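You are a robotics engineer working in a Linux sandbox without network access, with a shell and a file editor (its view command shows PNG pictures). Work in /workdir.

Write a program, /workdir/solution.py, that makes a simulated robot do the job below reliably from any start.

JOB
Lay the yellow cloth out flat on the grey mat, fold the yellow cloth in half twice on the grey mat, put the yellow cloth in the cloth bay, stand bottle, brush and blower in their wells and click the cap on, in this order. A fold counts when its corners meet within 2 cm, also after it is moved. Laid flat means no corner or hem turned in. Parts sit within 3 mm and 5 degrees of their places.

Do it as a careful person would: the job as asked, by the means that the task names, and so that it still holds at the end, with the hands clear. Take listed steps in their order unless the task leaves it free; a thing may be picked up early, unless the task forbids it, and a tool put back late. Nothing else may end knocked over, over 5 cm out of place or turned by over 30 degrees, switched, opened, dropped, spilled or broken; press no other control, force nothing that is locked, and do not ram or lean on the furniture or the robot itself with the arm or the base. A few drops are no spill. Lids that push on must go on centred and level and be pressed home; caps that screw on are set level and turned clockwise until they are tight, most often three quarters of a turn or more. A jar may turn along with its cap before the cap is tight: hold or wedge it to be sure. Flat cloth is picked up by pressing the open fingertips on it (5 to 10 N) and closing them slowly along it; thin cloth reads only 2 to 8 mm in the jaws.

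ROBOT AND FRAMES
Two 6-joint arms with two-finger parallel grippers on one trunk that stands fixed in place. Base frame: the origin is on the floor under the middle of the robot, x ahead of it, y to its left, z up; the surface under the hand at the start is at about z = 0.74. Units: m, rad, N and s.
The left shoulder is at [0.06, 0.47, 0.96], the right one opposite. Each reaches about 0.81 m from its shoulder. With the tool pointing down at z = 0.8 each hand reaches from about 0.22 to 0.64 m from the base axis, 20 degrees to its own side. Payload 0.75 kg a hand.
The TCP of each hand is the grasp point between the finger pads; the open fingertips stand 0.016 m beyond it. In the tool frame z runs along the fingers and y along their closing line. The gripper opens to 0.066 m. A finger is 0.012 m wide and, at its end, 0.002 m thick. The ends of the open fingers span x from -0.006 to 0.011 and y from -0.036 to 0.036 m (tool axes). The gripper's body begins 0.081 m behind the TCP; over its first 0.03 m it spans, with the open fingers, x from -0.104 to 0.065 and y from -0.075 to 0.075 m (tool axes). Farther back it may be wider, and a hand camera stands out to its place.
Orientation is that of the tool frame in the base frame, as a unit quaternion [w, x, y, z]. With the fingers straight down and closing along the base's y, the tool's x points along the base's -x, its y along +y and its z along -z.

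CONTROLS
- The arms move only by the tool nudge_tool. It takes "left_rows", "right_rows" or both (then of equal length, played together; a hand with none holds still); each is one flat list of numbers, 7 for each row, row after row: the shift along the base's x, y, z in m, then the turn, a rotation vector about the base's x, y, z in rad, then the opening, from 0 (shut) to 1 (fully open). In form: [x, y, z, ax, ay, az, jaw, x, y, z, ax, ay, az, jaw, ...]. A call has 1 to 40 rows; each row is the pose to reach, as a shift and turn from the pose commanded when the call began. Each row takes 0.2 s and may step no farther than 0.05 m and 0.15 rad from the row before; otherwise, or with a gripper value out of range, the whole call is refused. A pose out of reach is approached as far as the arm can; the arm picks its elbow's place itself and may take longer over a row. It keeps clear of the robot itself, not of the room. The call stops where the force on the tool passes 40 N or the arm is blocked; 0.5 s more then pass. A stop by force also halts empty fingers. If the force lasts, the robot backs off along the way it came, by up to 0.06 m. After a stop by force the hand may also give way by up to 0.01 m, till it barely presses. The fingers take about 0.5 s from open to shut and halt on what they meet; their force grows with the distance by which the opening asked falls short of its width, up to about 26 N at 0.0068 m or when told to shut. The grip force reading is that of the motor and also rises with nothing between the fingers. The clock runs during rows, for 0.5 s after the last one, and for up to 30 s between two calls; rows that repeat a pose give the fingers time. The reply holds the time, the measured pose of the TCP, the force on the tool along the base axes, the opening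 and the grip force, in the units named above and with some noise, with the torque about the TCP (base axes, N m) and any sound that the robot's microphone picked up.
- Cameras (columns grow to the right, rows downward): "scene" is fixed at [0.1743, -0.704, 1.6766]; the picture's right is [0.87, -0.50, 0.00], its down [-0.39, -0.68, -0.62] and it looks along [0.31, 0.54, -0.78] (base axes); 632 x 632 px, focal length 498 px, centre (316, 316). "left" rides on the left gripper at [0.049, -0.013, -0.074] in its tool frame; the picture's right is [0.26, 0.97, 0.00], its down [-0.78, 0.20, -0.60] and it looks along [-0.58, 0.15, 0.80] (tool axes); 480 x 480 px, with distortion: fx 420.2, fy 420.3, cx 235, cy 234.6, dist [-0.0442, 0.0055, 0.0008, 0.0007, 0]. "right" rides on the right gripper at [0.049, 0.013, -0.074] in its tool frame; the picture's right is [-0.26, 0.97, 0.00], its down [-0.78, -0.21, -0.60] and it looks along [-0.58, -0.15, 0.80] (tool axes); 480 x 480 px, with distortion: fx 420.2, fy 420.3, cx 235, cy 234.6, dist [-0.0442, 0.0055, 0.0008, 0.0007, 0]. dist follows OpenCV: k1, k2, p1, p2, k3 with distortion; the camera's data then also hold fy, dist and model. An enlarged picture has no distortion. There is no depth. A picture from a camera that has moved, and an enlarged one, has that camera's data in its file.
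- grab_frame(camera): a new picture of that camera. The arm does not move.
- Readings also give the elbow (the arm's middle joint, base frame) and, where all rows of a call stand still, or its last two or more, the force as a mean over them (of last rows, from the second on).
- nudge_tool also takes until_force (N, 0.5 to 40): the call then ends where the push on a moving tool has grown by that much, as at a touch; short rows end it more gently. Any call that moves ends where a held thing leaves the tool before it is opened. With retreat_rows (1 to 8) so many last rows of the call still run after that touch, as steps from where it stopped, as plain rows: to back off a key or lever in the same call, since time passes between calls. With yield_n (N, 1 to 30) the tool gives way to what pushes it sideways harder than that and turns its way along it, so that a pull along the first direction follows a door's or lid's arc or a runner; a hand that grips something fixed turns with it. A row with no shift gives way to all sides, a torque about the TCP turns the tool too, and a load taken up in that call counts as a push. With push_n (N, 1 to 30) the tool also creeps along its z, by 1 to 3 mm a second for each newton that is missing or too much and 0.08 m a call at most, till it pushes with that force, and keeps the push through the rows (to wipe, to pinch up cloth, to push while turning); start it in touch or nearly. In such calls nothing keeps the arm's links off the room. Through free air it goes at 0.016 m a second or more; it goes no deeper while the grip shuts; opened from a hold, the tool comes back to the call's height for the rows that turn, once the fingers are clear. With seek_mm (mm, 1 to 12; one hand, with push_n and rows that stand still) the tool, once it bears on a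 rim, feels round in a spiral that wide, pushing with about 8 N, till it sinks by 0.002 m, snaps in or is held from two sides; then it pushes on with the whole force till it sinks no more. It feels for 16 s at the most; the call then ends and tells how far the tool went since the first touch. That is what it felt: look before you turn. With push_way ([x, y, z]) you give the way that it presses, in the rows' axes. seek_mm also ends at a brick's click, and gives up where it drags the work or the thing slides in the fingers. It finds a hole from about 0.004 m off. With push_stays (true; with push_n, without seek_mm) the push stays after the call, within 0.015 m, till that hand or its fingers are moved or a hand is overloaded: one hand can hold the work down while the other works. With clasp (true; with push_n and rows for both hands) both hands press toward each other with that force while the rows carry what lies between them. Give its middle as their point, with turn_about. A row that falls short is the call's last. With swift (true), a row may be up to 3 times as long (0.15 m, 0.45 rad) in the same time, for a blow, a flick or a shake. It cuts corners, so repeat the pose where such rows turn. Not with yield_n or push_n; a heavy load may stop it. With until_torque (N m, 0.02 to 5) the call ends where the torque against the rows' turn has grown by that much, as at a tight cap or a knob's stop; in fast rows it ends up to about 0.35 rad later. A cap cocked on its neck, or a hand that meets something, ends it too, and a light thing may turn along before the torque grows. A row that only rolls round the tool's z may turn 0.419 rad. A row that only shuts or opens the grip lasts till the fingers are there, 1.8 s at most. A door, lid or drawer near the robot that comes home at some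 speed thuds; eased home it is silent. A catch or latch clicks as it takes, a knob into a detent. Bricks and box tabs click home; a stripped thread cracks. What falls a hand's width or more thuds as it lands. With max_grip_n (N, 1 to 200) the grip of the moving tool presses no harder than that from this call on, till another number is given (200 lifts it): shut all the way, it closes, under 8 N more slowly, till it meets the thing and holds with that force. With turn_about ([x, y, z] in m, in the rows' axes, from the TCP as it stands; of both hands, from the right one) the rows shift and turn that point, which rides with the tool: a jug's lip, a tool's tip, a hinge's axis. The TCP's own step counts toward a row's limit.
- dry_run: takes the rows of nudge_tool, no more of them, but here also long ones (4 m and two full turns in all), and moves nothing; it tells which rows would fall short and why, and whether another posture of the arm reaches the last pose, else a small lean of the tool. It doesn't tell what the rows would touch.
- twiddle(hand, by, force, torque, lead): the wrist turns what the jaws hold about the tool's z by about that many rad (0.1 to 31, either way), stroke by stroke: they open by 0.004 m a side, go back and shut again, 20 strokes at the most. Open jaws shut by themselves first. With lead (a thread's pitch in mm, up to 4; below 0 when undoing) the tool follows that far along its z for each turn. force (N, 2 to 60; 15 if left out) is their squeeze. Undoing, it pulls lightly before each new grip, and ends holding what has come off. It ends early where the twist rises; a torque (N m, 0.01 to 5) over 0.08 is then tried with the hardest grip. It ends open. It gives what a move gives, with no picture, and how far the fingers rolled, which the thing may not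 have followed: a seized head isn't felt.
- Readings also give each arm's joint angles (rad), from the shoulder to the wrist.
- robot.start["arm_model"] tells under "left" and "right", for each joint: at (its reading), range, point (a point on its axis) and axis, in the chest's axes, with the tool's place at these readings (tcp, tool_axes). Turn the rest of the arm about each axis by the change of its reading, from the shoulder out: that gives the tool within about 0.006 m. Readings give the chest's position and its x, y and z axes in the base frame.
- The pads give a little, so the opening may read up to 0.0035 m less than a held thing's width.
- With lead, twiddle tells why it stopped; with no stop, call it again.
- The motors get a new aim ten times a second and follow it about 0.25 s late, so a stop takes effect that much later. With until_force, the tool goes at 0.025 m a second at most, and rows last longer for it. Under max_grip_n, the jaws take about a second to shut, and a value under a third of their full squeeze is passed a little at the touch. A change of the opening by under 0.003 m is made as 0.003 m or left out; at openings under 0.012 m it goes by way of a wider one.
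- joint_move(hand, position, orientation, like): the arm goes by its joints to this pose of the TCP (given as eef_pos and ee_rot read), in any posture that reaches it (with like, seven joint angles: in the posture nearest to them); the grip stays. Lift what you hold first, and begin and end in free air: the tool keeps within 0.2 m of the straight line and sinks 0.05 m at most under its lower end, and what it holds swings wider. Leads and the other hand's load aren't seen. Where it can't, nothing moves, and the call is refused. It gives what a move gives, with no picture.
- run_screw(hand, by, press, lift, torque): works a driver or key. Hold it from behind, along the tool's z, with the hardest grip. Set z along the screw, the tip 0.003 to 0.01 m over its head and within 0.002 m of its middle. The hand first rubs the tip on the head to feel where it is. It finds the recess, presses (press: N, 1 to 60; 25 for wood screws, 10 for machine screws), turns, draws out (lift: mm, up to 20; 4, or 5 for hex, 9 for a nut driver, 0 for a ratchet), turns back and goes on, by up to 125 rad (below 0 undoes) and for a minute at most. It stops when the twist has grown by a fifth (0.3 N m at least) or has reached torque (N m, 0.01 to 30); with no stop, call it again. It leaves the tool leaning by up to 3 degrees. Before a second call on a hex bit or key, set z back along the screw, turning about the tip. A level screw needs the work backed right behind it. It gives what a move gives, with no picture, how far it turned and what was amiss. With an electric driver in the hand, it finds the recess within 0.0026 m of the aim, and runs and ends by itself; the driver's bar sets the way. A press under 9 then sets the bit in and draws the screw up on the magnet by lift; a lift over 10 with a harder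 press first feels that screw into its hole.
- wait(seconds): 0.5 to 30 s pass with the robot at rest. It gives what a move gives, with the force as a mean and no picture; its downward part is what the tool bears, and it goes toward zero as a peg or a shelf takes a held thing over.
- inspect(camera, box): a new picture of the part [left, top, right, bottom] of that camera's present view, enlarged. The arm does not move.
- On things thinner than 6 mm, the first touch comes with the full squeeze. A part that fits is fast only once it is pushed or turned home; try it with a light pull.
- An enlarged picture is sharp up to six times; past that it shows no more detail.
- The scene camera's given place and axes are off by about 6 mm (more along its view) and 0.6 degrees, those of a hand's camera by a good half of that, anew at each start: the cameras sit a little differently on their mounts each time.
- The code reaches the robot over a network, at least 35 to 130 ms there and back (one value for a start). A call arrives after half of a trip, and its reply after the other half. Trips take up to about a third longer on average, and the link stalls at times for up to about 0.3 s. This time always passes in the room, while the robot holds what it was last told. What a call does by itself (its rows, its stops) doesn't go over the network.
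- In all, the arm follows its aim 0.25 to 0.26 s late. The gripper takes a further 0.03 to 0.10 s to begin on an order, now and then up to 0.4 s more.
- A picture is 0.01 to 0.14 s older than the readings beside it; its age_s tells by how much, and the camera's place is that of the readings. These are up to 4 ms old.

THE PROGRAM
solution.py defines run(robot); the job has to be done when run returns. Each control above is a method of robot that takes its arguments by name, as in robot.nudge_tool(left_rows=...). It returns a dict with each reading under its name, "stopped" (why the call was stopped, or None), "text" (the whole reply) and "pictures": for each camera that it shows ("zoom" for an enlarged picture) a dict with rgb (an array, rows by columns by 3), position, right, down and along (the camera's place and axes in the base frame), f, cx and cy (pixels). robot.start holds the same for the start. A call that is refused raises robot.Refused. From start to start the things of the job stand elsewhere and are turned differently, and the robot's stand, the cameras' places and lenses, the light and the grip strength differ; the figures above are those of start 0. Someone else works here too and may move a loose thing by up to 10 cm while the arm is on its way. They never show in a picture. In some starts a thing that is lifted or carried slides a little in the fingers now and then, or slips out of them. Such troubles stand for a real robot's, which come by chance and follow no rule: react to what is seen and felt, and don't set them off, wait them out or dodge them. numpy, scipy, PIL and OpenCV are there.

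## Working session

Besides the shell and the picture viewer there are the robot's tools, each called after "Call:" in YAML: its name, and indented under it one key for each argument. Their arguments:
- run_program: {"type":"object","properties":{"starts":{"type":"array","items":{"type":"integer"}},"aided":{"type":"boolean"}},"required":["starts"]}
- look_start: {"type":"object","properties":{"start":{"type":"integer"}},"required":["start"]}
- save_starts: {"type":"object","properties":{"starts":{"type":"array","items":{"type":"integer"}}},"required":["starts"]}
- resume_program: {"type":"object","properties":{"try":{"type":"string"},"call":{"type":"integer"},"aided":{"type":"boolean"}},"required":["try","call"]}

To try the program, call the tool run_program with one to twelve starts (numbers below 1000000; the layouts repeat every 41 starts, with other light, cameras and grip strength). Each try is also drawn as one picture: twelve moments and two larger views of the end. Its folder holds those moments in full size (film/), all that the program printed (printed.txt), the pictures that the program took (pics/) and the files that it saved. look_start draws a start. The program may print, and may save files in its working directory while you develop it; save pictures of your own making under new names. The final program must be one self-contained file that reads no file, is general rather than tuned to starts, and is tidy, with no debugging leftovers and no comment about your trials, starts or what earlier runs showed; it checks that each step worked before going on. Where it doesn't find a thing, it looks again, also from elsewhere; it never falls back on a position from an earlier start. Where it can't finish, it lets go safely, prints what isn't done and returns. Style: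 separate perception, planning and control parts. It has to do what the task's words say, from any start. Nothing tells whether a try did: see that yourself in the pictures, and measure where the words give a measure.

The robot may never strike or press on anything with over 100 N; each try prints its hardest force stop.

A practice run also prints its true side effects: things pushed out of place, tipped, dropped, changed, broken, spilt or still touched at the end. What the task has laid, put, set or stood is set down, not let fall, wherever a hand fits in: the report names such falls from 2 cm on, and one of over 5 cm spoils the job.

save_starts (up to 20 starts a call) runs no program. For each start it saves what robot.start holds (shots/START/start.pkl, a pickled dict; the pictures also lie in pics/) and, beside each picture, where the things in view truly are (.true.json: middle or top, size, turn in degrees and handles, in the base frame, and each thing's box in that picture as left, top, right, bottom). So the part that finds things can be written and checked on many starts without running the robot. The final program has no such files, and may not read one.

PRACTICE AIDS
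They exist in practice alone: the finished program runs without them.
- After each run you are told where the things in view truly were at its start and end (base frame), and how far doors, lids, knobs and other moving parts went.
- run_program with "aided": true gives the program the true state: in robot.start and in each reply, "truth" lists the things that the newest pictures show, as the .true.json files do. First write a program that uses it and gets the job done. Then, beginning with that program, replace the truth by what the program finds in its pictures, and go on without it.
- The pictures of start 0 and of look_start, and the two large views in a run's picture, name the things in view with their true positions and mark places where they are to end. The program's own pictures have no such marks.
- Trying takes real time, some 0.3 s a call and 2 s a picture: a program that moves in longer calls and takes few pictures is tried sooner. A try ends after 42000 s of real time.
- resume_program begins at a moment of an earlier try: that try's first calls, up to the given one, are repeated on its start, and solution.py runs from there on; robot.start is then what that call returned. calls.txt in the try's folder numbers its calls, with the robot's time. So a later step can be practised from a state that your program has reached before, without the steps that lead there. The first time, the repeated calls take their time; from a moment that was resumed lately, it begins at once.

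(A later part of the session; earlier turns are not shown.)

```bash
cd /workdir; sed -n 254,370p src/n_cloth.py; cat src/q_job.py src/p_survey.py
```

```text
                raise Failed("the cloth slipped out")
            if self.span() < before + 0.006 or self.span() > 0.35:
                break
        return self.span()

    def lay_anew(self, outline, square):
        """Lay the cloth by a pair of good corners. First it is turned if they are out of reach, or opened if it lies doubled."""
        if square is not None:
            pairs = side_candidates(outline, square, self.worn, self.turned)
        elif self.opposite:
            pairs = apex_candidates(outline, self.worn)
        elif self.worn and lies_doubled(outline):
            return self.shake_out(outline, (3 - self.shakes) % 4)
        else:
            pairs = edge_candidates(outline, self.worn, self.turned) if self.worn else []
        best, a, b = max(pairs, key=lambda pair: pair[0], default=(0, None, None))
        may_swing = pairs and outline.area > 0.4 * CLOTH_SIDE ** 2 and self.tried.swings < 2
        tips = choose_pair(self.room, [pair for pair in pairs if pair[0] > 0.35 * best or not may_swing], outline.centre)
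        if tips is None and may_swing:
            return self.swing(outline, (a.point + b.point) / 2)
        return self.spread_once(outline, tips, square is not None)

    def spread_once(self, outline, tips, lies_open):
        """Take two corners, let the cloth hang from them, and lay it down again, with each face up in turn.

        What is turned under comes on top when the cloth is turned over, and there it unrolls as it trails.
        Held by opposite corners, it is laid so that the other two show."""
        if tips is None:
            self.turned = self.opposite = False
            outline = self.take_from_heap(outline)
        else:
            self.pinch_tips(tips, edge_turn(tips))
        out = AHEAD if leads_ahead(self.rig.tip("left"), self.rig.tip("right"), outline.centre) else -AHEAD
        span, self.tried = 0.305 - sum(0.014 if tip.square else 0.022 for tip in (tips or {}).values()), Tidying()
        if not lies_open or tips is None or self.span() < span - 0.02:
            span = self.stretch(np.array([cloth_place(self.room, -1)[0], -0.02, 0]), out) - 0.008
        self.opposite = span > 0.297
        self.turned = not (self.turned or self.opposite)
        way = -AHEAD if self.opposite else -out if self.turned else out
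        for end, travel in lay_places(self.room, way, not (self.turned or self.opposite)):
            ends = self.corner_holds(end, out, span - 0.006, 0.016 if self.turned else 0.006)
            if can_hold(self.room, ends):
                break
        self.lay(ends, way, 0.275 if self.turned else 0.285, travel, 0.3 * (way[0] < 0), 1.25, 0.15)
        self.worn = [end.tip + 0.01 * unit(way - SIDE[hand] * LEFTWARD) for hand, end in ends.items()]
        self.release(0.5)
        self.middle = at_height(end - 0.14 * way, TABLE)

    def stroke(self, strokes, speed=0.05):
        """Press the shut fingertips down and slide them along."""
        rig, shut = self.rig, {hand: 0.0 for hand in strokes}
        firsts, lasts = ({hand: holds[k] for hand, holds in strokes.items()} for k in (0, -1))
        self.approach(firsts, shut)
        self.touch(firsts, shut, 5.0)
        for ahead in (1, -1, -1):
            rig.glide({hand: [hold.at(at_height(hold.tip, rig.tip(hand)[2])).pose for hold in holds[ahead:]]
                       for hand, holds in strokes.items()}, speed, push_n=5.0, push_way=[0, 0, -1])
            if all(norm((rig.tip(hand) - last.tip)[:2]) < 0.002 for hand, last in lasts.items()):
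                break
        rig.glide({hand: [rig.tool(hand).shifted(0.015 * UP), hover_over(last)] for hand, last in lasts.items()}, 0.1)

    def swing(self, outline, edge):
        """Turn the cloth on the mat, for the side at the point `edge` to come within reach."""
        self.tried.swings += 1
        strokes, motion = plan_swing(self.room, outline, edge)
        self.stroke(strokes, 0.07)
        self.worn, self.middle = [motion(point) for point in self.worn], motion(outline.centre)

    def sweep(self, hand, first, last):
        """Push a corner that is turned in on top back out with a skimming finger, and bend its crease the other way."""
        rig, jaws = self.rig, {hand: 0.032 / JAW_SPAN}
        self.approach({hand: first}, jaws)
        rig.glide({hand: [first.pose.shifted(0.011 * UP)]}, 0.08)
        rig.settle({hand: first.pose.shifted(0.011 * UP)}, 0.002, 2)
        rig.glide({hand: [last.pose.shifted(0.011 * UP)]}, 0.05)
        rig.glide({hand: [last.pose]}, 0.04)
        rig.grip(jaws, 3, push_n=6.0, push_way=[0, 0, -1])
        rig.grip({hand: 0.025 / JAW_SPAN}, 3)
        rig.shift({hand: [0.03 * UP, 0.02 * UP]}, 0.08)
        rig.withdraw([hand], 0.025)

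    def sweep_corners(self, square, places):
        """Sweep those of these corners that are in reach and have not been swept. Gives whether there were any."""
        plans = {place: plan_sweep(self.room, square, place) for place in places if place not in self.tried.swept}
        for place, plan in plans.items():
            if plan:
                self.tried.swept.add(place)
                self.sweep(*plan)
        return any(plans.values())

    def draw(self, outline, square, middle):
        """Draw the cloth over the mat. That pulls out its pleats, and unrolls what is turned under at its trailing end."""
        self.stroke(plan_drag(self.room, outline, square, middle))
        self.worn, self.middle = [point + middle - square.pose.p for point in self.worn], middle

    def on_mat(self, points):
        return np.abs(self.calibration.mat.inv()(points)[:, :2]).max() < MAT_HALF + 0.003

    def draw_over(self, outline, square, faults):
        """Draw the cloth so that its worst fault trails, or else the way that there is room for."""
        tried = self.tried
        worst = square.rim[max(faults, key=lambda place: square.lack[place])] if faults and tried.draws else LEVEL
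        goals = {way: draw_goal(self.room, square, way, 0.01 + 2 * square.lack.max()) for way in (1, -1)}
        way = 1 if worst[0] < square.pose.p[0] else -1
        tried.way = way if way * (goals[way] - square.pose.p)[0] > 0.012 else -way
        tried.draws += 1
        self.draw(outline, square, goals[tried.way])
        tried.trailed = {place: square.lack[place] for place in ((0, 48) if tried.way > 0 else (16, 32)) if place in faults}

    def tidy(self, outline, square):
        """The next step with cloth that lies about square. Gives whether it needs none."""
        tried, lack = self.tried, square.lack
        faults = square.faults(0.008 + 0.0007 * tried.draws)
        if self.turned:  # the corners that are to be held next must be open
            ears = [place for place in faults if place % 16 == 0 and 0.012 < lack[place] < 0.035 and square.support > 0.55
                    and all(norm(square.rim[place] - point) > 0.09 for point in self.worn)]
            self.sweep_corners(square, ears) or self.lay_anew(outline, square)
# ======================================================================================================
# The job
# ======================================================================================================
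class Job:
    """The steps in their order. Each begins with a look at what the one before has left."""
    CLOTH_TIME = 1500  # s; after that the cloth is given up
    REFOLD_TIME = 1000  # s; after that a doubtful fold is let stand

    def __init__(self, robot):
        self.rig = Rig(robot)
        self.cloth = self.parts = None
        self.stage = 0  # of the cloth: 0 not folded, 1 folded once, 2 folded twice, 3 brought to the bay
        self.doubts = []
        self.undone = ["lay the cloth flat, fold it twice and put it in the bay"] + [
            f"stand the {name} in its well" for name in WELLS] + ["click the cap on"]

    def check_fold(self, outline, deep, allowed, what):
        """Whether the cloth has the outline of an even fold; late in the job, a fair one will do."""
        excess = Sheet(outline).excess(deep, STRIP_WIDTH)
        if excess > allowed and self.rig.clock > self.REFOLD_TIME and excess < 0.06:
            self.doubts.append(f"{what} may be uneven")
            return True
        return excess <= allowed

    def start_anew(self, outline, open_corner, why):
        self.stage = 0
        self.cloth.shake_out(outline, open_corner)
        raise Failed(why)

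    def advance_cloth(self):
        """The cloth's next step. Gives whether it is seen folded in the bay."""
        cloth, room = self.cloth, self.rig.room
        if self.stage == 0:
            self.doubts = []
            cloth.fold_first(cloth.spread(self.CLOTH_TIME))
        elif self.stage == 1:
            outline = cloth.outline(distance=0.38)
            if not self.check_fold(outline, CLOTH_SIDE - 0.003, 0.028, "the first fold"):
                self.start_anew(outline, 3, "the first fold is uneven")
            cloth.fold_second(cloth.place_strip(outline))
        elif self.stage == 2:
            self.parts.find_case()
            outline = cloth.outline(distance=0.3)
            if not self.check_fold(outline, STRIP_WIDTH + 0.002, 0.035, "the second fold"):
                self.start_anew(outline, 2, "the second fold is uneven")
            cloth.stow(outline)
        else:
            self.parts.find_case()
            outline = cloth.outline(["right"], 0.3, BAY_FLOOR + 0.004)
            inside = np.abs(room.case.inv()(outline.points[outline.known])[:, :2]).max() < BAY_HALF + 0.006
            if not (inside and self.check_fold(outline, STRIP_WIDTH + 0.002, 0.035, "the cloth in the bay")):
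                self.start_anew(outline, 2, "it does not lie well in the bay")
            return True
        self.stage += 1
        return False

    def pack_cloth(self):
        """A step that fails is tried again; cloth that is not as that step needs it is spread anew."""
        failures = 0
        while True:
            try:
                if self.advance_cloth():
                    break
                failures = 0
            except Failed as trouble:
                print("the cloth:", trouble)
                self.cloth.put_down()
                failures += 1
                if self.rig.clock > self.CLOTH_TIME or failures > 8:
                    raise
                self.stage = self.stage if failures < 4 else 0
        self.rig.room.bay_filled = True

    def do(self):
        self.parts = PartWork(self.rig, survey(self.rig))
        self.cloth = ClothWork(self.rig)
        self.parts.clear_the_way()
        self.pack_cloth()
        self.undone.pop(0)
        for name in PROFILES:
            self.parts.seat(name)
            self.undone.pop(0)

    def stand_clear(self):
        """Set down what is still held, and take the hands away."""
        for step in ([self.cloth.put_down, lambda: self.rig.rest(*HANDS)] if self.cloth else []):
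            try:
                step()
            except (Failed, self.rig.robot.Refused) as trouble:
                print("standing clear:", trouble)


def run(robot):
    job = Job(robot)
    try:
        job.do()
    except (Failed, robot.Refused) as trouble:
        print("Stopped:", trouble)
    job.stand_clear()
    print("; ".join(["Not done: " + ", ".join(job.undone) if job.undone else "Done"] + job.doubts))
# ======================================================================================================
# Control: the first look round
# ======================================================================================================
# Looks as (x, y of the target, distance, swing, tilt, roll): the right hand's in the case's frame, the left's in the mat's.
SURVEY = [{"right": (-0.13, 0.0, 0.42, 0.0, -0.35, 0.0), "left": (0.0, 0.12, 0.42, 0.0, -0.3, 0.0)},
          {"right": (-0.12, -0.13, 0.38, -0.8, -0.15, 0.0)},
          {"right": (-0.12, 0.13, 0.38, 0.7, -0.15, 0.0), "left": (0.0, 0.1, 0.33, 0.5, 0.2, -0.5)},
          {"right": (0.05, 0.0, 0.3, -0.7, 0.0, -0.3), "left": (-0.05, 0.1, 0.3, -0.5, 0.1, 0.6)},
          {"right": (0.0, 0.3, 0.3, 0.3, 0.2, -0.6), "left": (0.0, 0.2, 0.4, -0.2, -0.2, -0.3)}]


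def survey(rig):
    """Find the mat, the case and the leaflet, and calibrate both arms. Gives the pictures taken."""
    views = [rig.view(camera, picture) for camera, picture in rig.robot.start["pictures"].items()]
    arms = {hand: rig.arm(hand) for hand in HANDS}
    places = find_fixtures(views, arms)
    for hand in HANDS:
        if rig.joints[hand][2] < 0.4:
            rig.bend(hand)
    for facing in (0.0, 0.6, -0.6):
        if places is None:
            rig.follow({hand: joint_path(rig.joints[hand], arms[hand].joints(Pose([0.36, -0.3 * SIDE[hand], 1.1], tool_turn(facing))))
                        for hand in HANDS}, hold=1)
            views += [rig.look(camera) for camera in ("scene",) + HANDS]
            places = find_fixtures(views, arms)
    if places is None:
        raise Failed("the mat and the case are not to be seen")
    calibration = rig.calibration = Calibration(*places)
    room = rig.room = Room(calibration)
    for view in sorted(views, key=lambda view: view.camera != "scene"):
        if view.camera in HANDS:
            calibration.add_fingers(view)
        calibration.add(view)
    frames = {"right": "case", "left": "mat"}
    for looks in SURVEY:
        goals = {}
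        for hand, (x, y, distance, *how) in looks.items():
            target = calibration.fixtures[frames[hand]]([x, y, TABLE])
            goal = plan_view(room, hand, target, distance, {**rig.joints, **goals} if goals else None, *how)
            goals.update({} if goal is None else {hand: goal})
        views += rig.look_from(goals)
    leaflet = find_leaflet(views, calibration)
    if leaflet is not None:
        room.leaflet, room.leaflet_half = leaflet, LEAFLET_HALF + 0.02
    for x, roll in ((0.33, 0.0), (0.5, 2.7)):  # the postures of the second fold
        holds = {hand: Hold([x, -0.07 - 0.13 * SIDE[hand], 0.93], -SIDE[hand] * roll, 0.75 * SIDE[hand] * LEFTWARD) for hand in HANDS}
        goals = {hand: room.admits(hand, hold.pose, JAW_SPAN, 0.03) for hand, hold in holds.items()}
        views += rig.look_from({hand: goal for hand, goal in goals.items() if goal is not None})
    for view in views:
        view.pose = calibration.camera_pose(view)
    calibration.grey = mat_grey(views, calibration)
    return views
```

```bash
cd /workdir; sed -n 1,290p src/l_plan_cloth.py
```

```text
# ======================================================================================================
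# Planning: holding and laying the cloth
# ======================================================================================================
LEANS = np.array([LEVEL] + [size * heading(k * np.pi / 6) for size in np.arange(0.08, 1.15, 0.08) for k in range(12)])
STROKE_REACH = 0.675  # from a shoulder, of fingertips on the table


class Hold:
    """Where the fingertips are, the bearing that the hand faces, and the level vector that its fingers lean to."""

    def __init__(self, tip, facing, lean=LEVEL):
        self.tip, self.facing, self.lean = np.asarray(tip, float), facing, lean
        turn = rot_exp(np.cross(lean, UP)) @ tool_turn(facing)
        self.pose = Pose(self.tip - turn @ TIP, turn)

    @staticmethod
    def of(hand, pose):
        level = at_height(pose.r[:, 2], 0)
        lean = unit(level) * np.arctan2(norm(level), -pose.r[2, 2])
        home = bearing(pose.p - SHOULDER[hand])
        facing = bearing(-rot_exp(np.cross(UP, lean)) @ pose.r[:, 0])
        return Hold(pose(TIP), home + wrap(facing - home), lean)

    def at(self, tip, lean=None):
        return Hold(tip, self.facing, self.lean if lean is None else lean)

    def towards(self, other, t):
        return Hold(*(a + t * (b - a) for a, b in zip((self.tip, self.facing, self.lean), (other.tip, other.facing, other.lean))))


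def plan_pinch(room, hand, point, facing, slop=0.0, turn=0.0, joints=None, both_ways=True):
    """A hold with both fingertips level at the point, and its cost; None if there is none.

    The hand faces `facing` or its opposite within `slop`, and must be able to turn by `turn` afterwards."""
    home, options = bearing(point - SHOULDER[hand]), []
    for flip in (0, np.pi) if both_ways else (0,):
        for off in 0.15 * np.arange(-int(slop / 0.15), int(slop / 0.15) + 1):
            roll = wrap(facing + flip + off - home)
            twist = 0.12 * (abs(roll) + abs(roll + turn)) + 2 * max(0, abs(roll) - 2.2, abs(roll + turn) - 2.2)
            options += [(2 * abs(off) + abs(tilt) + twist, home + roll, tilt) for tilt in np.arange(-0.6, 0.85, 0.1)]
    for cost, facing, tilt in sorted(options):
        hold = Hold(point, facing, tilt * heading(facing))
        if all(room.admits(hand, pose, 0.045, 0.008, joints) is not None for pose in (hold.pose, hover_over(hold))):
            return hold, cost
    return None


def hover_over(hold):
    return hold.pose.shifted(-0.05 * hold.pose.r[:, 2])


def plan_tip_pinch(room, hand, tip, turn=0.0, joints=None):
    """Pinch a tip from its two sides: a ridge that runs out to a corner does not curl it."""
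    return plan_pinch(room, hand, tip.point - tip.depth * tip.out, bearing(tip.out), 0.95, turn, joints)


def plan_fold_pinches(room, points, turn, flips=(0, np.pi)):
    """Holds at two points that close across the line between them, leaned apart as far as the arms need."""
    inward = {hand: SIDE[hand] * unit(points["left"] - points["right"]) for hand in HANDS}
    options = {hand: [] for hand in HANDS}
    for hand, point in points.items():
        home = bearing(point - SHOULDER[hand])
        for roll in (wrap(bearing(inward[hand]) + flip - home) for flip in flips):
            twist = 0.12 * (abs(roll) + abs(roll + turn)) + 2 * max(0, abs(roll) - 2.4, abs(roll + turn) - 2.2)
            for lean in np.arange(-0.2, 0.95, 0.1):
                hold = Hold(point, home + roll, lean * inward[hand])
                ends = [room.admits(hand, pose, 0.04, 0.008) for pose in (hold.pose, hover_over(hold))]
                if all(q is not None for q in ends):
                    options[hand].append((twist + (2 if hand == "left" else 1) * (abs(lean) + lean ** 2), hold, ends[0]))
    for left, right in sorted(product(*options.values()), key=lambda pair: pair[0][0] + pair[1][0]):
        if room.arms_apart({"left": left[2], "right": right[2]}) >= ARM_GAP + 0.015:
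            return {"left": left[1], "right": right[1]}
    raise Failed("the cloth is out of reach")


def fold_holds(pinches, middle, way):
    """The two holds on a fold, moved together so that they lead it along `way` with their middle at a point."""
    line = pinches["left"].tip - pinches["right"].tip
    turn = wrap(bearing(np.cross(way, UP)) - bearing(line))
    return {hand: Hold(middle - SIDE[hand] * 0.503 * rot_z(turn) @ line, hold.facing + turn) for hand, hold in pinches.items()}


def clear_hold(room, hand, hold, last=LEVEL, joints=None):
    """The hold, leaned no more than reach and clearance need; with the added lean and the joint readings."""
    for extra in LEANS[np.argsort(norm(LEANS) + 0.5 * norm(LEANS - last))]:
        leaned = hold.at(hold.tip, hold.lean + extra)
        q = room.admits(hand, leaned.pose, 0.022, 0.008, joints)
        if q is not None:
            return leaned, extra, q
    raise Failed(f"the {hand} hand cannot hold the cloth there")


def blend(first, last, t):
    """Holds on the way between two stages; two hands swing round their middle."""
    holds = {hand: first[hand].towards(hold, t) for hand, hold in last.items()}
    if len(holds) == 1:
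        return holds
    a, b, now = (at_height(stage["left"].tip - stage["right"].tip, 0) for stage in (first, last, holds))
    line = heading(bearing(a) + t * wrap(bearing(b) - bearing(a))) * ((1 - t) * norm(a) + t * norm(b))
    return {hand: hold.at(hold.tip - SIDE[hand] * (line - now) / 2) for hand, hold in holds.items()}


def plan_carry(room, joints, stages):
    """Poses that take the hands from their joint readings through stages of holds."""
    last = {hand: Hold.of(hand, room.calibration.arm[hand].tool(joints[hand])) for hand in stages[0]}
    poses, extras = {hand: [] for hand in last}, {hand: LEVEL for hand in last}
    for stage in stages:
        steps = 1 + int(max(max(norm(hold.tip - last[hand].tip) / 0.04, abs(hold.facing - last[hand].facing) / 0.25)
                            for hand, hold in stage.items()))
        for t in np.arange(1, steps + 1) / steps:
            holds = blend(last, stage, t)
            middle = np.mean([hold.tip for hold in holds.values()], 0)
            for apart in np.arange(0, 0.9, 0.12):
                found = {hand: clear_hold(room, hand, hold.at(hold.tip, hold.lean + apart * unit(at_height(middle - hold.tip, 0))),
                                          extras[hand], joints if len(holds) == 1 else None) for hand, hold in holds.items()}
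                if len(holds) == 1 or room.arms_apart({hand: found[hand][2] for hand in HANDS}) >= ARM_GAP:
                    break
            for hand, (hold, extras[hand], _) in found.items():
                poses[hand].append(hold.pose)
        last = stage
    return poses


def lay_stages(ends, way, length, travel, trail, fullness=1.6):
    """Stages that lay cloth, hanging `length` below the fingertips, along `way` and keep it taut meanwhile.

    Towards the end the fingers lean back at the cloth by `trail`."""
    angles = np.linspace(0, np.pi / 2, 9)
    curve = [(0.0, 1 + 0.03 / length)] + [(0.06 + 0.94 * np.sin(a) ** (2 / fullness), abs(np.cos(a)) ** (2 / fullness)) for a in angles]
    return [{hand: end.at(end.tip - travel * (1 - along) * way + high * length * UP, end.lean - trail * max(0, 1 - high) * way)
             for hand, end in ends.items()} for along, high in curve]


def can_hold(room, holds):
    try:
        return all(clear_hold(room, hand, hold) for hand, hold in holds.items())
    except Failed:
        return False


def edge_turn(tips):
    """The turn that brings the edge between the hands' tips across the robot."""
    return wrap(np.pi / 2 - bearing(tips["left"].point - tips["right"].point))


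def freshness(tip, worn, turned=False):
    """Corners that were just held are pleated, or folded if the cloth was turned over, and better left to hang."""
    return 1.0 if all(norm(tip.point - point) > 0.06 for point in worn) else 0.3 if turned else 0.75 if tip.square else 0.45


def edge_candidates(outline, worn, turned):
    """Pairs of tips, each with how likely they end one edge of the cloth and are good to hold."""
    pairs = []
    for a, b in permutations(outline.tips, 2):
        edge, span = outline.between(a, b), norm(b.point - a.point)
        if (0.23 if outline.area < 0.45 * CLOTH_SIDE ** 2 else 0.17) < span < 0.345 and len(edge) * outline.CELL < 1.5 * span:
            bulge = np.abs((edge - a.point) @ np.cross(unit(b.point - a.point), UP)).max()
            ends = np.prod([tip.score * (1 + 0.3 * tip.square) * freshness(tip, worn, turned) for tip in (a, b)])
            pairs.append((ends * np.clip((span - 0.05) / 0.24, 0, 1) * np.exp(-(bulge / 0.055) ** 2), a, b))
    return [pair for pair in pairs if pair[0] > 0.07]


def first_corner(room, outline, worn):
    """The hand and the tip to draw a heap out by. Of an untouched heap, the tip that sticks out most at its near side."""
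    options = []
    for tip, hand in product(outline.tips, HANDS):
        plan = plan_tip_pinch(room, hand, tip)
        if plan and worn:
            options.append((tip.score * freshness(tip, worn) * np.exp(-0.3 * plan[1]) * (1.3 if hand == "right" else 1), hand, tip))
        elif plan:
            sticks_out = (tip.point - outline.centre) @ heading(2.8)
            options.append((np.sqrt(tip.score) * np.exp(sticks_out / 0.04) * (1.3 if hand == "left" else 1), hand, tip))
    if not options:
        raise Failed("no corner of the cloth is in reach")
    return max(options, key=lambda option: option[0])[1:]


def second_corner(room, outline, held, joints, hung):
    """The tip for the left hand, while the right holds cloth that trails from it; or None.

    The end of the near hem is preferred. Once the cloth has hung, its farthest point is a corner for certain."""
    held, options = at_height(held, TABLE), []
    farthest = outline.tip_near(outline.points[norm(outline.points - held).argmax()])
    for tip in outline.tips + [farthest] if hung else [outline.tip_towards(heading(2.65))]:
        apart = norm(tip.point - held)
        plan = apart > 0.13 and plan_tip_pinch(room, "left", tip, 0.0, joints)
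        if plan:
            worth = np.sqrt(tip.score) * np.exp(-(max(0, apart - 0.27) / 0.06) ** 2) * np.interp((tip.point - held)[0], [0.04, 0.12], [1, 0.35])
            options.append(((max(worth, 0.55) if tip is farthest or not hung else worth) * np.exp(-0.3 * plan[1]), tip))
    return max((option for option in options if option[0] > 0.03), key=lambda option: option[0], default=(0, None))[1]


def apex_candidates(outline, ends):
    """With two opposite corners lying at `ends`: each of them with the point that lies farthest off their line."""
    offsets = (outline.points - ends[0]) @ np.cross(unit(ends[1] - ends[0]), UP)
    ends = [outline.tip_near(end) for end in ends]
    apexes = [outline.tip_near(outline.points[k]) for k in (offsets.argmin(), offsets.argmax()) if abs(offsets[k]) > 0.06]
    return [(abs(offsets[apex.index]) * (0.5 + apex.score) * (0.5 + end.score), apex, end)
            for apex in apexes for end in ends if 0.15 < norm(apex.point - end.point) < 0.345]


def leads_ahead(left, right, centre):
    """Whether the edge between two points is the cloth's far one, once it is turned across the robot."""
    return np.cross(left - right, centre - right)[2] > 0


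def choose_pair(room, candidates, centre):
    """The best of the pairs of tips that the hands can take, by hand; or None. A near edge gives the longer lays."""
    best = (0.0, None)
    for quality, a, b in sorted(candidates, key=lambda pair: -pair[0]):
        for tips in ({"left": a, "right": b}, {"left": b, "right": a}):
            turn = edge_turn(tips)
            worth = quality * (0.62 if leads_ahead(tips["left"].point, tips["right"].point, centre) else 1)
            if abs(turn) < 2.0 and worth > best[0]:
                plans = [plan_tip_pinch(room, hand, tip, turn) for hand, tip in tips.items()]
                if None not in plans and room.arms_apart({hand: room.calibration.arm[hand].joints(plan[0].pose)
                                                          for hand, plan in zip(tips, plans)}) > ARM_GAP:
                    value = worth * np.exp(-0.12 * (abs(turn) + plans[0][1] + plans[1][1]))
                    best = max(best, (value, tips), key=lambda option: option[0])
    return best[1]


def side_candidates(outline, square, worn, turned):
    """The ends of each side of a cloth that lies about square, with how good they are to hold."""
    tips = [outline.tip_near(outline.points[norm(outline.points - corner).argmin()]) for corner in square.corners]
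    worth = [np.exp(-norm(tip.point - corner) / 0.03 - min(lack, 0.025) / 0.03) * freshness(tip, worn, turned)
             for tip, corner, lack in zip(tips, square.corners, square.lack[::16])]
    return [(worth[k - 1] * worth[k], tips[k - 1], tips[k]) for k in range(4)]


def plan_stroke(room, hand, points, lean=LEVEL, turn=0.0):
    """Holds for the shut fingertips at the points of a stroke, leaned about as asked and turning on the way; or None."""
    home, holds = bearing(points[0] - SHOULDER[hand]), []
    facings = home + wrap(bearing(points[-1] - points[0]) + np.pi / 2 - home, np.pi) + turn * np.linspace(-0.5, 0.5, len(points))
    order = 1 if norm(points[0] - SHOULDER[hand]) > norm(points[-1] - SHOULDER[hand]) else -1  # the far end first
    for point, facing in list(zip(points, facings))[::order]:
        options = (Hold(point, facing, other) for other in lean + LEANS[norm(LEANS + lean) < 0.9])
        holds.append(next((hold for hold in options if all(room.admits(hand, pose, 0.0, 0.005) is not None
                                                           for pose in (hold.pose, hover_over(hold)))), None))
        if holds[-1] is None:
            return None
        lean = holds[-1].lean
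    return holds[::order]


def plan_strokes(room, choices, turn=0.0):
    """For each hand, the stroke through the first of its lists of points that it reaches."""
    strokes = {hand: next(filter(None, (plan_stroke(room, hand, points, LEVEL, turn) for points in lists)), None)
               for hand, lists in choices.items()}
    if None in strokes.values() or any(room.arms_apart({hand: room.calibration.arm[hand].joints(hold.pose)
                                                        for hand, hold in zip(strokes, holds)}) < ARM_GAP for holds in zip(*strokes.values())):
        raise Failed("the cloth is out of reach")
    return strokes


def plan_pin(room, hand, points, leaning):
    """A hold for the shut fingertips to keep the cloth down with, at the first of the points in reach; or None."""
    strokes = (plan_stroke(room, hand, [point, point + 1e-4 * LEFTWARD], leaning) for point in points)
    return next((stroke[0] for stroke in strokes if stroke), None)


def stroke_start(outline, square, corner):
    """Where a fingertip has a firm hold on the cloth beside a corner."""
    return outline.points[norm(outline.points - square.corners[corner]).argmin()] - 0.028 * square.outward(16 * corner)


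def plan_drag(room, outline, square, middle):
    """Strokes beside the two leading corners that draw the cloth ahead or back, until it lies squared up at `middle`."""
    mat, way, choices = room.calibration.mat, np.sign((middle - square.pose.p)[0]), {}
    for hand, corner in zip(HANDS, (2, 1) if way > 0 else (3, 0)):
        start = stroke_start(outline, square, corner)
        end = middle + mat.r @ ([way * CLOTH_SIDE / 2, -SIDE[hand] * (CLOTH_SIDE / 2 + 0.001), 0] + square.pose.r.T @ (start - square.corners[corner]))
        choices[hand] = [np.array([start, end]) - way * inset * AHEAD for inset in np.arange(0, 0.06, 0.006)]
    return plan_strokes(room, choices)


def plan_swing(room, outline, edge):
    """Strokes that turn the cloth, by a quarter turn at most, so that the side at the point `edge` faces the robot.

    Gives also the motion of the cloth, which ends where both hands reach it."""
    mat, centre = room.calibration.mat, Pose(at_height(outline.centre, TABLE), np.eye(3))
    turn = np.clip(wrap(np.pi - bearing(edge - centre.p)), -np.pi / 2, np.pi / 2)
    shift = np.array([min(mat.p[0] - 0.005, room_ahead(room, (-0.2, 0.2), 0.21)), -0.03, TABLE]) - centre.p
    motions = [Pose(centre.p + t * shift, rot_z(t * turn)) @ centre.inv() for t in np.linspace(0, 1, 6)]
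    inner, choices = outline.inner(0.02), {}
    for hand in HANDS:
        outward = inner @ heading(-SIDE[hand] * np.pi / 2 - turn / 2)
        outmost = inner[(outward - 5 * np.maximum(0, norm((inner - SHOULDER[hand])[:, :2]) - STROKE_REACH)).argmax()]
        arcs = (np.array([motion(outmost + share * (centre.p - outmost)) for motion in motions]) for share in np.arange(0, 0.6, 0.08))
        choices[hand] = [arc for arc in arcs if arc[:, 0].min() > mat.p[0] - MAT_HALF]
```

```bash
cd /workdir; sed -n 290,504p src/l_plan_cloth.py; cat dev/jobs.py | head -150
```

```text
        choices[hand] = [arc for arc in arcs if arc[:, 0].min() > mat.p[0] - MAT_HALF]
    return plan_strokes(room, choices, turn), motions[-1]


def plan_sweep(room, square, place):
    """A hand and its holds, open along the diagonal, from behind a corner that is turned in to its tip; or None."""
    corner, out = square.rim[place], square.outward(place)
    length = np.clip(2 * square.lack[place] + 0.016, 0.052, 0.1)
    for hand, inset in product(HANDS if corner[1] > square.pose.p[1] else HANDS[::-1], (0.03, 0.036)):
        plan = plan_pinch(room, hand, corner - inset * out, bearing(out) + np.pi / 2, 0.3)
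        if plan:
            first = plan[0].at(plan[0].tip - length * out)
            if all(room.admits(hand, pose, 0.035, 0.008) is not None for pose in (first.pose, hover_over(first))):
                return hand, first, plan[0]
    return None


def plan_unskew(room, outline, square, skew):
    """Strokes that draw two opposite corners apart, so far as to take this much skew out of the cloth."""
    length, choices = CLOTH_SIDE * abs(skew) / np.sqrt(8), {}
    for hand, corner in zip(HANDS, (3, 1) if skew > 0 else (2, 0)):
        start, out = stroke_start(outline, square, corner), square.outward(16 * corner)
        choices[hand] = [np.array([start, start + length * out]) - inset * AHEAD for inset in np.arange(0, 0.08, 0.008)]
    return plan_strokes(room, choices)


def plan_strip_drag(room, strip):
    """Strokes at both ends of the strip that draw it to its place; None if it lies near enough to that."""
    lies = Pose(strip.centre, np.column_stack([strip.ahead, strip.across, UP]))
    place = Pose(strip_place(room) + 0.0625 * LEFTWARD, np.eye(3))
    if max(norm(lies(end) - place(end)) for end in np.outer([-0.15, 0.15], AHEAD)) < 0.03:
        return None
    side = np.sign((place.p - lies.p)[1])
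    return plan_strokes(room, {hand: [[frame([SIDE[hand] * 0.125, side * out, 0]) for frame in (lies, place)] for out in (0.05, 0.025, 0.0)]
                               for hand in HANDS})


class Clamp:
    """A hand that comes from the side, for a grip on the cloth's two faces.

    The fingers lean by `lean` to the bearing `azimuth`; with `roll` at a quarter turn, one is over the other."""

    def __init__(self, tip, azimuth, lean, roll):
        self.tip, self.azimuth, self.lean, self.roll = tip, azimuth, lean, roll
        self.pose = Hold(tip, azimuth + roll, lean * heading(azimuth)).pose

    @staticmethod
    def of(hand, pose):
        hold = Hold.of(hand, pose)
        return Clamp(hold.tip, bearing(hold.lean), norm(hold.lean), wrap(hold.facing - bearing(hold.lean)))


class Scoop:
    """The way of a clamp's lower fingertip in under an edge, near the end of a strip that runs along `way`."""

    def __init__(self, edge, inward, way, opening, depth, lean=0.8, slant=0.15):
        self.edge, self.inward, self.way, self.opening, self.depth = edge, inward, way, opening, depth
        self.lean, self.slant, self.along = lean, slant, np.cos(slant) * inward - np.sin(slant) * way

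    def pose(self, depth, height):
        """With the lower fingertip so far inside the edge, and so high over the table."""
        upper = np.cos(self.lean) * self.along + np.sin(self.lean) * UP
        tip = at_height(self.edge + depth * self.inward, TABLE + height) + (self.opening / 2 + 0.002) * upper
        return Clamp(tip, bearing(self.along), self.lean, np.sign(np.cross(self.inward, self.way)[2]) * np.pi / 2).pose

    @property
    def hover(self):
        return self.pose(-0.025, 0.035)


def plan_scoop(room, hand, *place):
    """The scoop with the first lean and slant that the arm can make."""
    for slant, lean in product((0.15, 0.0, 0.3, -0.15, -0.3), (0.8, 0.7)):
        scoop = Scoop(*place, lean, slant)
        if all(room.admits(hand, pose, scoop.opening, 0.0) is not None
               for pose in (scoop.pose(-0.016, 0.003), scoop.pose(scoop.depth, 0.003), scoop.hover)):
            return scoop
    raise Failed("the cloth's edge is out of reach")


def plan_lean_over(room, hand, tip, scoop):
    """The pose of a clamp like that of a scoop, with its fingertips at a point; leaned as far as the arm can."""
    for lean, slant in product((0.8, 0.7, 0.6), (0.0, 0.15, -0.15, 0.3, -0.3)):
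        pose = Clamp(tip, bearing(np.cos(slant) * scoop.inward - np.sin(slant) * scoop.way), lean,
                     np.sign(np.cross(scoop.inward, scoop.way)[2]) * np.pi / 2).pose
        if room.admits(hand, pose, 0.004, 0.0) is not None:
            return pose
    raise Failed("the cloth's edge is out of reach")


def flip_poses(first, last, count=16):
    """Poses on a high arc from one clamp to another, rolling over on the way."""
    poses = []
    for t in np.arange(1, count + 1) / count:
        cosine, sine = np.cos(np.pi * t), abs(np.sin(np.pi * t))
        along, high = 0.5 - 0.5 * np.sign(cosine) * abs(cosine) ** 1.54, sine ** 1.54
        rolled = 0.5 + 0.5 * np.sign(2 * t - 1) * abs(2 * t - 1) ** 1.3
        poses.append(Clamp(first.tip + along * (last.tip - first.tip) + (0.5 * high * norm(last.tip - first.tip) + 0.006 * sine) * UP,
                           first.azimuth + along * wrap(last.azimuth - first.azimuth),
                           first.lean + t * (last.lean - first.lean) + 0.3 * high, first.roll + rolled * (last.roll - first.roll)).pose)
    return poses


def plan_flip(room, hand, q, tip, scoop):
    """Poses that take a clamp from the joint readings q to `tip` and turn it over, as fully as the arm can; or None."""
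    arm = room.calibration.arm[hand]
    first = Clamp.of(hand, arm.tool(q))
    options = product(np.arange(-0.1, 0.75, 0.1), (0.75, 0.85, 0.95, 1.05), np.arange(0, 0.75, 0.1))
    for slant, lean, short in sorted(options, key=lambda how: abs(how[0] - scoop.slant) + 0.5 * abs(how[1] - 0.85) + 0.8 * how[2]):
        last = Clamp(tip, bearing(np.cos(slant) * scoop.inward + np.sin(slant) * scoop.way), lean,
                     first.roll + np.sign(first.roll) * (np.pi - short))
        end = arm.joints(last.pose)
        if end is None or abs(end[5]) > 2.85 or arm.joints(last.pose.shifted(0.015 * unit(at_height(tip - SHOULDER[hand], 0)))) is None:
            continue
        if room.clearance(hand, end, 0.02) > 0.003:
            poses = flip_poses(first, last)
            path = straight_path(arm, q, poses)
            if path is not None and min(room.clearance(hand, step, 0.003) for step in path[::2]) > 0:
                return poses
    return None


def plan_flips(room, joints, scoops, goal):
    """Poses that turn both clamps over, the left one to a goal; and how far the strip must first be drawn back for that."""
    arms, way, across = room.calibration.arm, scoops["right"].way, scoops["right"].inward
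    tools = {hand: arms[hand].tool(joints[hand]) for hand in HANDS}
    line = tools["right"](TIP) - tools["left"](TIP)
    tips = {"left": at_height(goal, TABLE + 0.014),
            "right": at_height(goal + (line @ across + 0.002) * across - (line @ way) * way, TABLE + 0.022)}
    for back in np.arange(0, 0.04, 0.012):
        starts = {hand: arms[hand].joints(tools[hand].shifted(-back * way), joints[hand]) for hand in HANDS}
        flips = {hand: q is not None and plan_flip(room, hand, q, tips[hand] - back * way, scoops[hand]) for hand, q in starts.items()}
        if all(flips.values()):
            return back, flips
    raise Failed("the strip's far end is out of reach")


def plan_edge_pinch(room, hand, edge, inward, opening):
    """A hold with one fingertip on the table before a thick edge, and the other on top of the cloth."""
    home = bearing(edge - SHOULDER[hand])
    facing = home + wrap(bearing(inward) + np.pi / 2 - home, np.pi)
    for tilt in sorted(np.arange(-0.5, 0.7, 0.1), key=abs):
        hold = Hold(edge + (opening / 2 - 0.008) * inward + 0.003 * UP, facing, (0.02 + 0.006 / opening) * inward + tilt * heading(facing))
        if all(room.admits(hand, pose, opening, 0.005) is not None for pose in (hold.pose.shifted(0.03 * inward), hover_over(hold), hold.pose)):
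            return hold
    raise Failed("the cloth's edge is out of reach")


def room_ahead(room, ys, gap):
    """How far ahead cloth may come at these places across the robot, with a gap to the leaflet."""
    normal, foot = room.leaflet.r[:, 0], room.leaflet.p
    return min(foot[0] - (gap + (y - foot[1]) * normal[1]) / normal[0] for y in ys)


def cloth_place(room, way):
    """The farthest (way 1) or nearest (-1) place for the flat cloth's middle: on the mat, and where both hands reach."""
    mat = room.calibration.mat
    y = mat.p[1] + np.clip(0.3 * (-0.055 - mat.p[1]), -0.022, 0.022)
    reached = SHOULDER["left"][0] + np.sqrt(0.69 ** 2 - (SHOULDER["left"][1] - y - CLOTH_SIDE / 2 + 0.02) ** 2) + 0.03
    far = min(mat.p[0] + 0.03, max(mat.p[0] - 0.022, reached - CLOTH_SIDE / 2),
              room_ahead(room, y + CLOTH_SIDE / 2 * np.array([1, -1]), 0.018) - CLOTH_SIDE / 2)
    return np.array([max(far, mat.p[0] - 0.029) if way > 0 else mat.p[0] - 0.034, y, TABLE])


def lay_places(room, way, last):
    """Where the middle between the hands may end a lay along `way`, with the length of their way there; the best first.

    Only a lay that may be the `last` needs to end on the mat."""
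    mat = room.calibration.mat
    if way[0] < 0:
        y, x = cloth_place(room, -1)[1] if last else -0.02, max(mat.p[0] - 0.185, 0.258)
        return [(np.array([x, y, 0]), min(0.34, room_ahead(room, (y - 0.15, y + 0.15), 0.01) - x))]
    y = np.clip(-0.04, mat.p[1] - 0.03, mat.p[1] + 0.045)
    return [(np.array([x, y, 0]), x - 0.262) for x in min(0.605, room_ahead(room, (y - 0.15, y + 0.15), 0.04)) - np.arange(0, 0.08, 0.015)]


def draw_goal(room, square, way, length):
    """Where to draw the cloth to; for a draw of this length back towards the robot it may leave the mat."""
    goal = cloth_place(room, way)
    if way < 0:
        goal[0] = max(min(goal[0], square.pose.p[0] - length), goal[0] - 0.028, 0.392)
    return goal


def strip_place(room):
    """Where the middle of the first fold is to lie, for the strip to be on the mat and both its ends in reach."""
    mat = room.calibration.mat
    y = min(-0.125, mat.p[1] + 0.048)
    x = min(0.44, room_ahead(room, (y, y + CLOTH_SIDE / 2), 0.035) - CLOTH_SIDE / 2)
    return np.array([max(x, mat.p[0] - 0.04, 0.405), y, TABLE])


def plan_shake(room, sheet, corner):
    """A hold for the right hand on top of folded cloth, as near to one of its corners as it can come."""
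    inward = unit(sheet.centre - sheet.corners[corner])
    for inset in np.arange(0.035, 0.16, 0.01):
        point = sheet.corners[corner] + inset * inward
        in_bay = np.abs(room.case.inv()(point)[:2]).max() < BAY_HALF
        plan = plan_pinch(room, "right", at_height(point, (BAY_FLOOR if in_bay else TABLE) + 0.002), bearing(inward), 1.6)
        if plan:
            return plan[0]
    raise Failed("the cloth is out of reach")


def stow_stages(room, hold):
    """Stages that draw the folded cloth, closed corner first, over the case's wall and turn it square in the bay.

    Its closed edges meet the wall at a slant and ride up on it, and its open edges trail."""
    case = room.case
    start, passed = case.inv()(hold.tip), (max(room.leaflet.p[1] - LEAFLET_HALF, case.p[1] + BAY_HALF), hold.tip[1] + 0.1)
    far = np.clip(room_ahead(room, passed, 0.125) - case.p[0], 0.02, 0.055)
    way = [(0.45 * start[0] + 0.55 * far, 0.7 * start[1] + 0.042, -0.015, 1.3, 0.8), (far, 0.37 * start[1] + 0.088, -0.005, 1.7, 0.8),
           (far, 0.14, 0.012, 1.6, 0.75), (0.5 * far + 0.025, 0.06, 0.012, 1.5, 0.7), (0.012, 0.001, 0.008, 1.0, 0.6), (-0.051, -0.052, -0.012, 0.8, 0.4)]
    yaw, roll = bearing(case.r[:, 0]), hold.facing - bearing(hold.lean)
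    return [{"right": Hold(case([x, y, CASE_TOP + z]), yaw + azimuth + roll, lean * heading(yaw + azimuth))} for x, y, z, azimuth, lean in way]
class TimeUp(BaseException): pass
def setup():
    global w
    robot.rig=rig; watch_parts(d)
    w=d.work=ClothWork(rig); watch_cloth(d)
    w.lax=True; w.v={}
    def after(q,r,a): d.p('   true corners',[tuple(r3(np.array(corner_truth(q,p)))) for p in (0,16,32,48)])
    d.wrap(Square,'faults',after)
    def ears(w,r,q):
        d.events.append(dict(kind='ears',n=d.n,rim=q.rim,lack=q.lack,C=d.cloth()[0],angles=w.angles))
        d.p('   ears',r,[' '.join('%s%s'%(c[0],'-' if a is None else round(np.degrees(a))) for p,c,a in w.angles if p==k) for k in (0,16,32,48)])
    d.wrap(ClothWork,'blunt_corners',ears)
    def spread0(w,*a): d.stage='spread'; d.t_spread=d.clock
    d.wrap(ClothWork,'spread',lambda w,o,*a:d.P('FLAT after %d'%(d.clock-d.t_spread),d.cloth()[1],*true_shape(d.cloth()[0]),d.n),spread0)
    def f1(w,o): d.stage='f1'; d.C0=d.cloth()[0]
    def f1b(w,r,o): K=d.cloth()[0]; o=np.argsort(K[:,0]); d.far,d.near=[p[np.argsort(d.C0[p,0])] for p in (o[2:],o[:2])]
    d.wrap(ClothWork,'fold_first',f1b,f1)
    def f2(w,o): d.stage='f2'; d.sh=sh=Sheet(o); d.K0=d.cloth()[0]; d.R=np.array([sh.ahead,sh.across,UP]).T
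    d.wrap(ClothWork,'fold_second',None,f2)
    def show(what):
        K=d.cloth()[0]; m=K[d.far].mean(0)*[1,1,0]+[0,0,TABLE]; d.p(what,'far',r3((K[d.far]-m)@d.R),'near',r3((K[d.near]-m)@d.R),'near-tip',r3((K[d.near]-rig.tip('left'))@d.R),[rig.opening[h] for h in HANDS])
    plain=lib.far_corner
    def far(view,guess,*a):
        c=plain(view,guess,*a); K=d.cloth()[0]; d.p('meet: miss',None if c is None else r3(((c-guess)@d.R)[:2]),'true',r3(((K[d.far].mean(0)-guess)@d.R)[:2]),'near-far',r3((K[d.near].mean(0)-K[d.far].mean(0))@d.R),'z',r3(rig.tip('left')[2]-TABLE)); return c
    lib.far_corner=far
    def down(w,*a): rig.look('left'); show('down')
    d.wrap(ClothWork,'let_out',lambda w,r,*a:(rig.look('left'),show('out')),down)
    def clamped(w,r,strip):
        rig.look('right'); rig.look('left'); K=d.cloth()[0]; d.p('clamped: depth',r3(r.depth),'moved',r3((K-d.K0)[d.near]@d.R),'near-tip',r3((K[d.near]-rig.tip('left'))@d.R),rig.opening['left'])
    d.wrap(ClothWork,'clamp_corner',clamped)
    def check(job,o,deep,allowed,what):
        if job.stage==3: return
        sh=Sheet(o); K=d.cloth()[0]; R=np.array([sh.ahead,sh.across,UP]).T; info=('sheet',r3(sh.sides),r3(sh.ragged),'excess',r3(sh.excess(deep,STRIP_WIDTH)),d.n)
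        d.events.append(dict(kind='fold',stage=job.stage,n=d.n,points=o.points,known=o.known,C=K,far=d.far,near=d.near))
        if job.stage==1: d.P('F1 far/near',*[r3((K[p[1]]-K[p[0]])@R) for p in (d.far,d.near)],*info)
        else:
            d.P('F2 max',max(misses(K)),'near-far',r3((K[d.near].mean(0)-K[d.far].mean(0))@R),*info); d.zoom(o.centre,.13)
            for v in w.views: rig.magnify(v,sh.corners[2])
    d.wrap(Job,'check_fold',None,check)
    def st(w,o): d.stage='st'; d.K0=d.cloth()[0]
    d.wrap(ClothWork,'stow',None,st)
    d.wrap(ClothWork,'clamp_square',lambda w,r,sq:(rig.look('right'),d.p('clamped square',rig.opening['right'],'moved',r3((d.cloth()[0]-d.K0)[np.r_[d.far,d.near]]))))
    def layers(what):
        d.zoom(at_height(rig.tip('right')+.09*LEFTWARD,.76),.17)
        inv=rig.room.case.inv(); K=inv(d.cloth()[0])[np.r_[d.far,d.near]]; K=K[[0,1,3,2]] if False else K; T=inv(rig.tip('right')); r=unit(at_height(K[0]-T,0)); R=np.array([r,np.cross(UP,r),UP]).T
        d.p('LAYERS',what,'tip',r3(T-TABLE*UP),'diag %.2f'%bearing(r),r3(norm((K[0]-T)[:2])),'z',r3(K[0,2]-TABLE),r3((K[1:]-K[0])@R),max(misses(K)))
    d.wrap(ClothWork,'stow',lambda w,r,o:layers('released'))
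    def bay(w,o,hands=HANDS,distance=.46,z=0):
        if z>BAY_FLOOR:
            K=d.cloth()[0]; P=rig.room.case.inv()(o.points[o.known])[:,:2]; d.P('BAY max',max(misses(K)),r3(rig.room.case.inv()(K).mean(0)),'outline',r3(P.min(0)),r3(P.max(0)),'excess',r3(Sheet(o).excess(.155,.153)),d.n)
    d.wrap(ClothWork,'outline',bay)
    d.wrap(ClothWork,'put_down',None,lambda w:d.p('FAILED',d.stage,sys.exc_info()[1],sys.exc_info()[2] and [x.name for x in traceback.extract_tb(sys.exc_info()[2])[1:] if 'devrun' not in x.filename][-4:]))
    def seat(pw,n): d.stage='parts'
    d.wrap(PartWork,'seat',None,seat)
def corner_truth(q,place):
    C=d.cloth()[0]; c=C[norm(C-q.rim[place]).argmin()]; return c[2]-TABLE,norm((c-q.rim[place])[:2])
def begin(limit):
    global pw,job
    def watch(rig,*a,**k):
        if d.clock>limit: raise TimeUp
    d.wrap(Rig,'send',None,watch)
    dev_start(d,rig,False); setup(); job=Job(robot); job.rig=rig
    job.parts=pw=PartWork(rig,d.views); job.cloth=w
def full():
    try:
        try:
            os.environ.get('MOCK') or pw.clear_the_way(); d.p('cleared')
            job.pack_cloth()
            rig.sight({'right':rig.room.case([.13,0,.78])},.3); d.zoom(rig.room.case([0,0,.75]),.14)
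            for n in PROFILES: pw.seat(n)
            d.P('DONE',job.doubts)
        except Failed as e: d.P('STOPPED',e)
        job.stand_clear()
    except TimeUp: d.P('TIME UP',d.stage)
def resume(run):
    """from the twice folded cloth of an earlier try"""
    global o,sq,case,R
    dev_resume(d,rig,run); setup(); D=load_dev(run); e=[e for e in D['events'] if e['kind']=='fold' and e['stage']==2][0]
    d.far,d.near=e['far'],e['near']; o=Outline.__new__(Outline); o.points,o.known,o.centre=e['points'],e['known'],e['points'].mean(0); sq=Sheet(o)
    rig.room.pushed_case=case=rig.room.case; d.stage='stow'; d.K0=d.cloth()[0]
def resume_spread(run):
    dev_resume(d,rig,run); setup(); d.stage='spread'; w.middle=at_height(d.cloth()[0].mean(0),TABLE)
def see():
    global o,q
    o=w.outline(); q=Square(o); f=q.faults(.008); c=w.blunt_corners(q)
    d.P('lack',r3(q.lack[::16]),'z,T',[tuple(r3(np.array(corner_truth(q,p)))) for p in (0,16,32,48)],'curls',c,d.cloth()[1],'skew %.1f'%np.degrees(q.skew)); return f
def stack(what,zoom=None,cams=()):
    if zoom is not None: d.zoom(zoom,.17)
    for c in cams: rig.look(c)
    K=rig.room.case.inv()(d.cloth()[0])[np.r_[d.far,d.near]]-[0,0,TABLE]; d.P(what,max(misses(K)),r3(K),'tip',r3(rig.room.case.inv()(rig.tip('right'))-[0,0,TABLE]),rig.opening['right'],d.cloth()[1])
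def result():
    o=w.outline(['right'],.3,BAY_FLOOR+.004); stack('END',case([0,0,TABLE]))
def watch_seek(off=0.):
    plain=lib.seat_of; d.off=np.zeros(3)
    def shifted(room,name): s=plain(room,name); o=d.off; d.off=np.zeros(3); return Part(name,s.pose.shifted(o))
    lib.seat_of=shifted
    def sink0(w,n,p): d.off=off*heading(rng.uniform(0,6.3))*rng.uniform(.7,1.3); d.p('SINK',n,r3(d.off)); d.sunk=n
    d.wrap(PartWork,'sink',None,sink0)
    def rel(): return (np.round(((rig.tool('right')@pw.held).p-plain(rig.room,d.sunk).pose.p)*1e4)/10).tolist()
    def g0(rig,*a,**k):
        if 'seek_mm' in k: d.t0s=d.clock; d.at=rel()
    def g1(rig,r,*a,**k):
        if 'seek_mm' in k: d.P('SEEK',d.sunk,d.at,'->',rel(),'%.0fs'%(d.clock-d.t0s)); d.p([l for l in rig.reply['text'].split('\n') if not l.startswith(('left_','right_','clock','chest'))])
    d.wrap(Rig,'grip',g1,g0)
def parts_only():
    try:
        try:
            for n in PROFILES: pw.seat(n)
            d.P('DONE')
        except Failed as e: d.P('STOPPED',e)
        job.stand_clear()
    except TimeUp: d.P('TIME UP',d.stage)
def resume_flat(run=None):
    """from flat cloth; without a run to take the calibration from, survey first"""
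    global o,job,pw
    if run: dev_resume(d,rig,run)
    else:
        robot.start['pictures']={c:robot.grab_frame(camera=c)['pictures'][c] for c in ('scene',)+HANDS}; dev_start(d,rig,True)
    setup(); d.stage='spread'; w.middle=at_height(d.cloth()[0].mean(0),TABLE); o=w.outline()
    job=Job(robot); job.rig=rig; job.cloth=w; job.parts=pw=PartWork.__new__(PartWork); pw.rig,pw.room,pw.calibration,pw.seated,pw.held=rig,rig.room,rig.calibration,[],None
def strip(what,zoom=True):
    K=d.cloth()[0]; out=[]
    for h in HANDS:
        T=rig.tip(h); k=np.argsort(np.abs(K[:,0]-T[0]))[:2]; k=k[np.argsort(d.C0[k,0])]; out+=[h[0],r3(T[2]-TABLE),r3(K[k[0]]-at_height(T,TABLE)),r3(K[k[1]]-K[k[0]])]
    d.P(what,*out,d.cloth()[1],r3(w.span()))
    if zoom: d.zoom(at_height((rig.tip('left')+rig.tip('right'))/2,TABLE)+.06*LEFTWARD,.2)
def f1_trial():
    def laid(what):
        K=d.cloth()[0]; out=[]; short={}
        for h in HANDS:
            T=rig.tip(h); k=np.argsort(np.abs(d.C0[:,1]-d.T0[h][1]))[:2]; k=k[np.argsort(d.C0[k,0])]; dist=norm((K[k]-T)[:,:2]); short[h]=dist[1]-dist[0]
            out+=[h[0],'h',r3(T[2]-TABLE),'lean',np.round(Hold.of(h,rig.tool(h)).lean[:2],2).tolist(),r3(dist),'gap',r3(K[k[1]]-K[k[0]])]
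        d.p('TRIAL',what,*out); d.zoom(at_height((rig.tip('left')+rig.tip('right'))/2,TABLE),.2); return short
    def before(w,holds): d.T0={h:x.tip for h,x in holds.items()}
    d.wrap(ClothWork,'set_fold',lambda w,r,*a:(rig.look('left'),laid('set')),before)
    plain=ClothWork.lay_strip
    def lay_strip(w,holds):
        plain(w,holds); rig.look('left'); short=laid('strip')
        if short['left']>.009:
            w.set_fold(holds)
            crease=strip_place(w.room); ends=fold_holds(holds,crease+.01*UP,-LEFTWARD)
            ends['left']=ends['left'].at(ends['left'].tip+[0,.012,.024])
            w.lay(ends,-LEFTWARD,.135,.175,.45,1.); rig.look('left'); laid('high'); w.middle=crease+.065*LEFTWARD
    ClothWork.lay_strip=lay_strip
```

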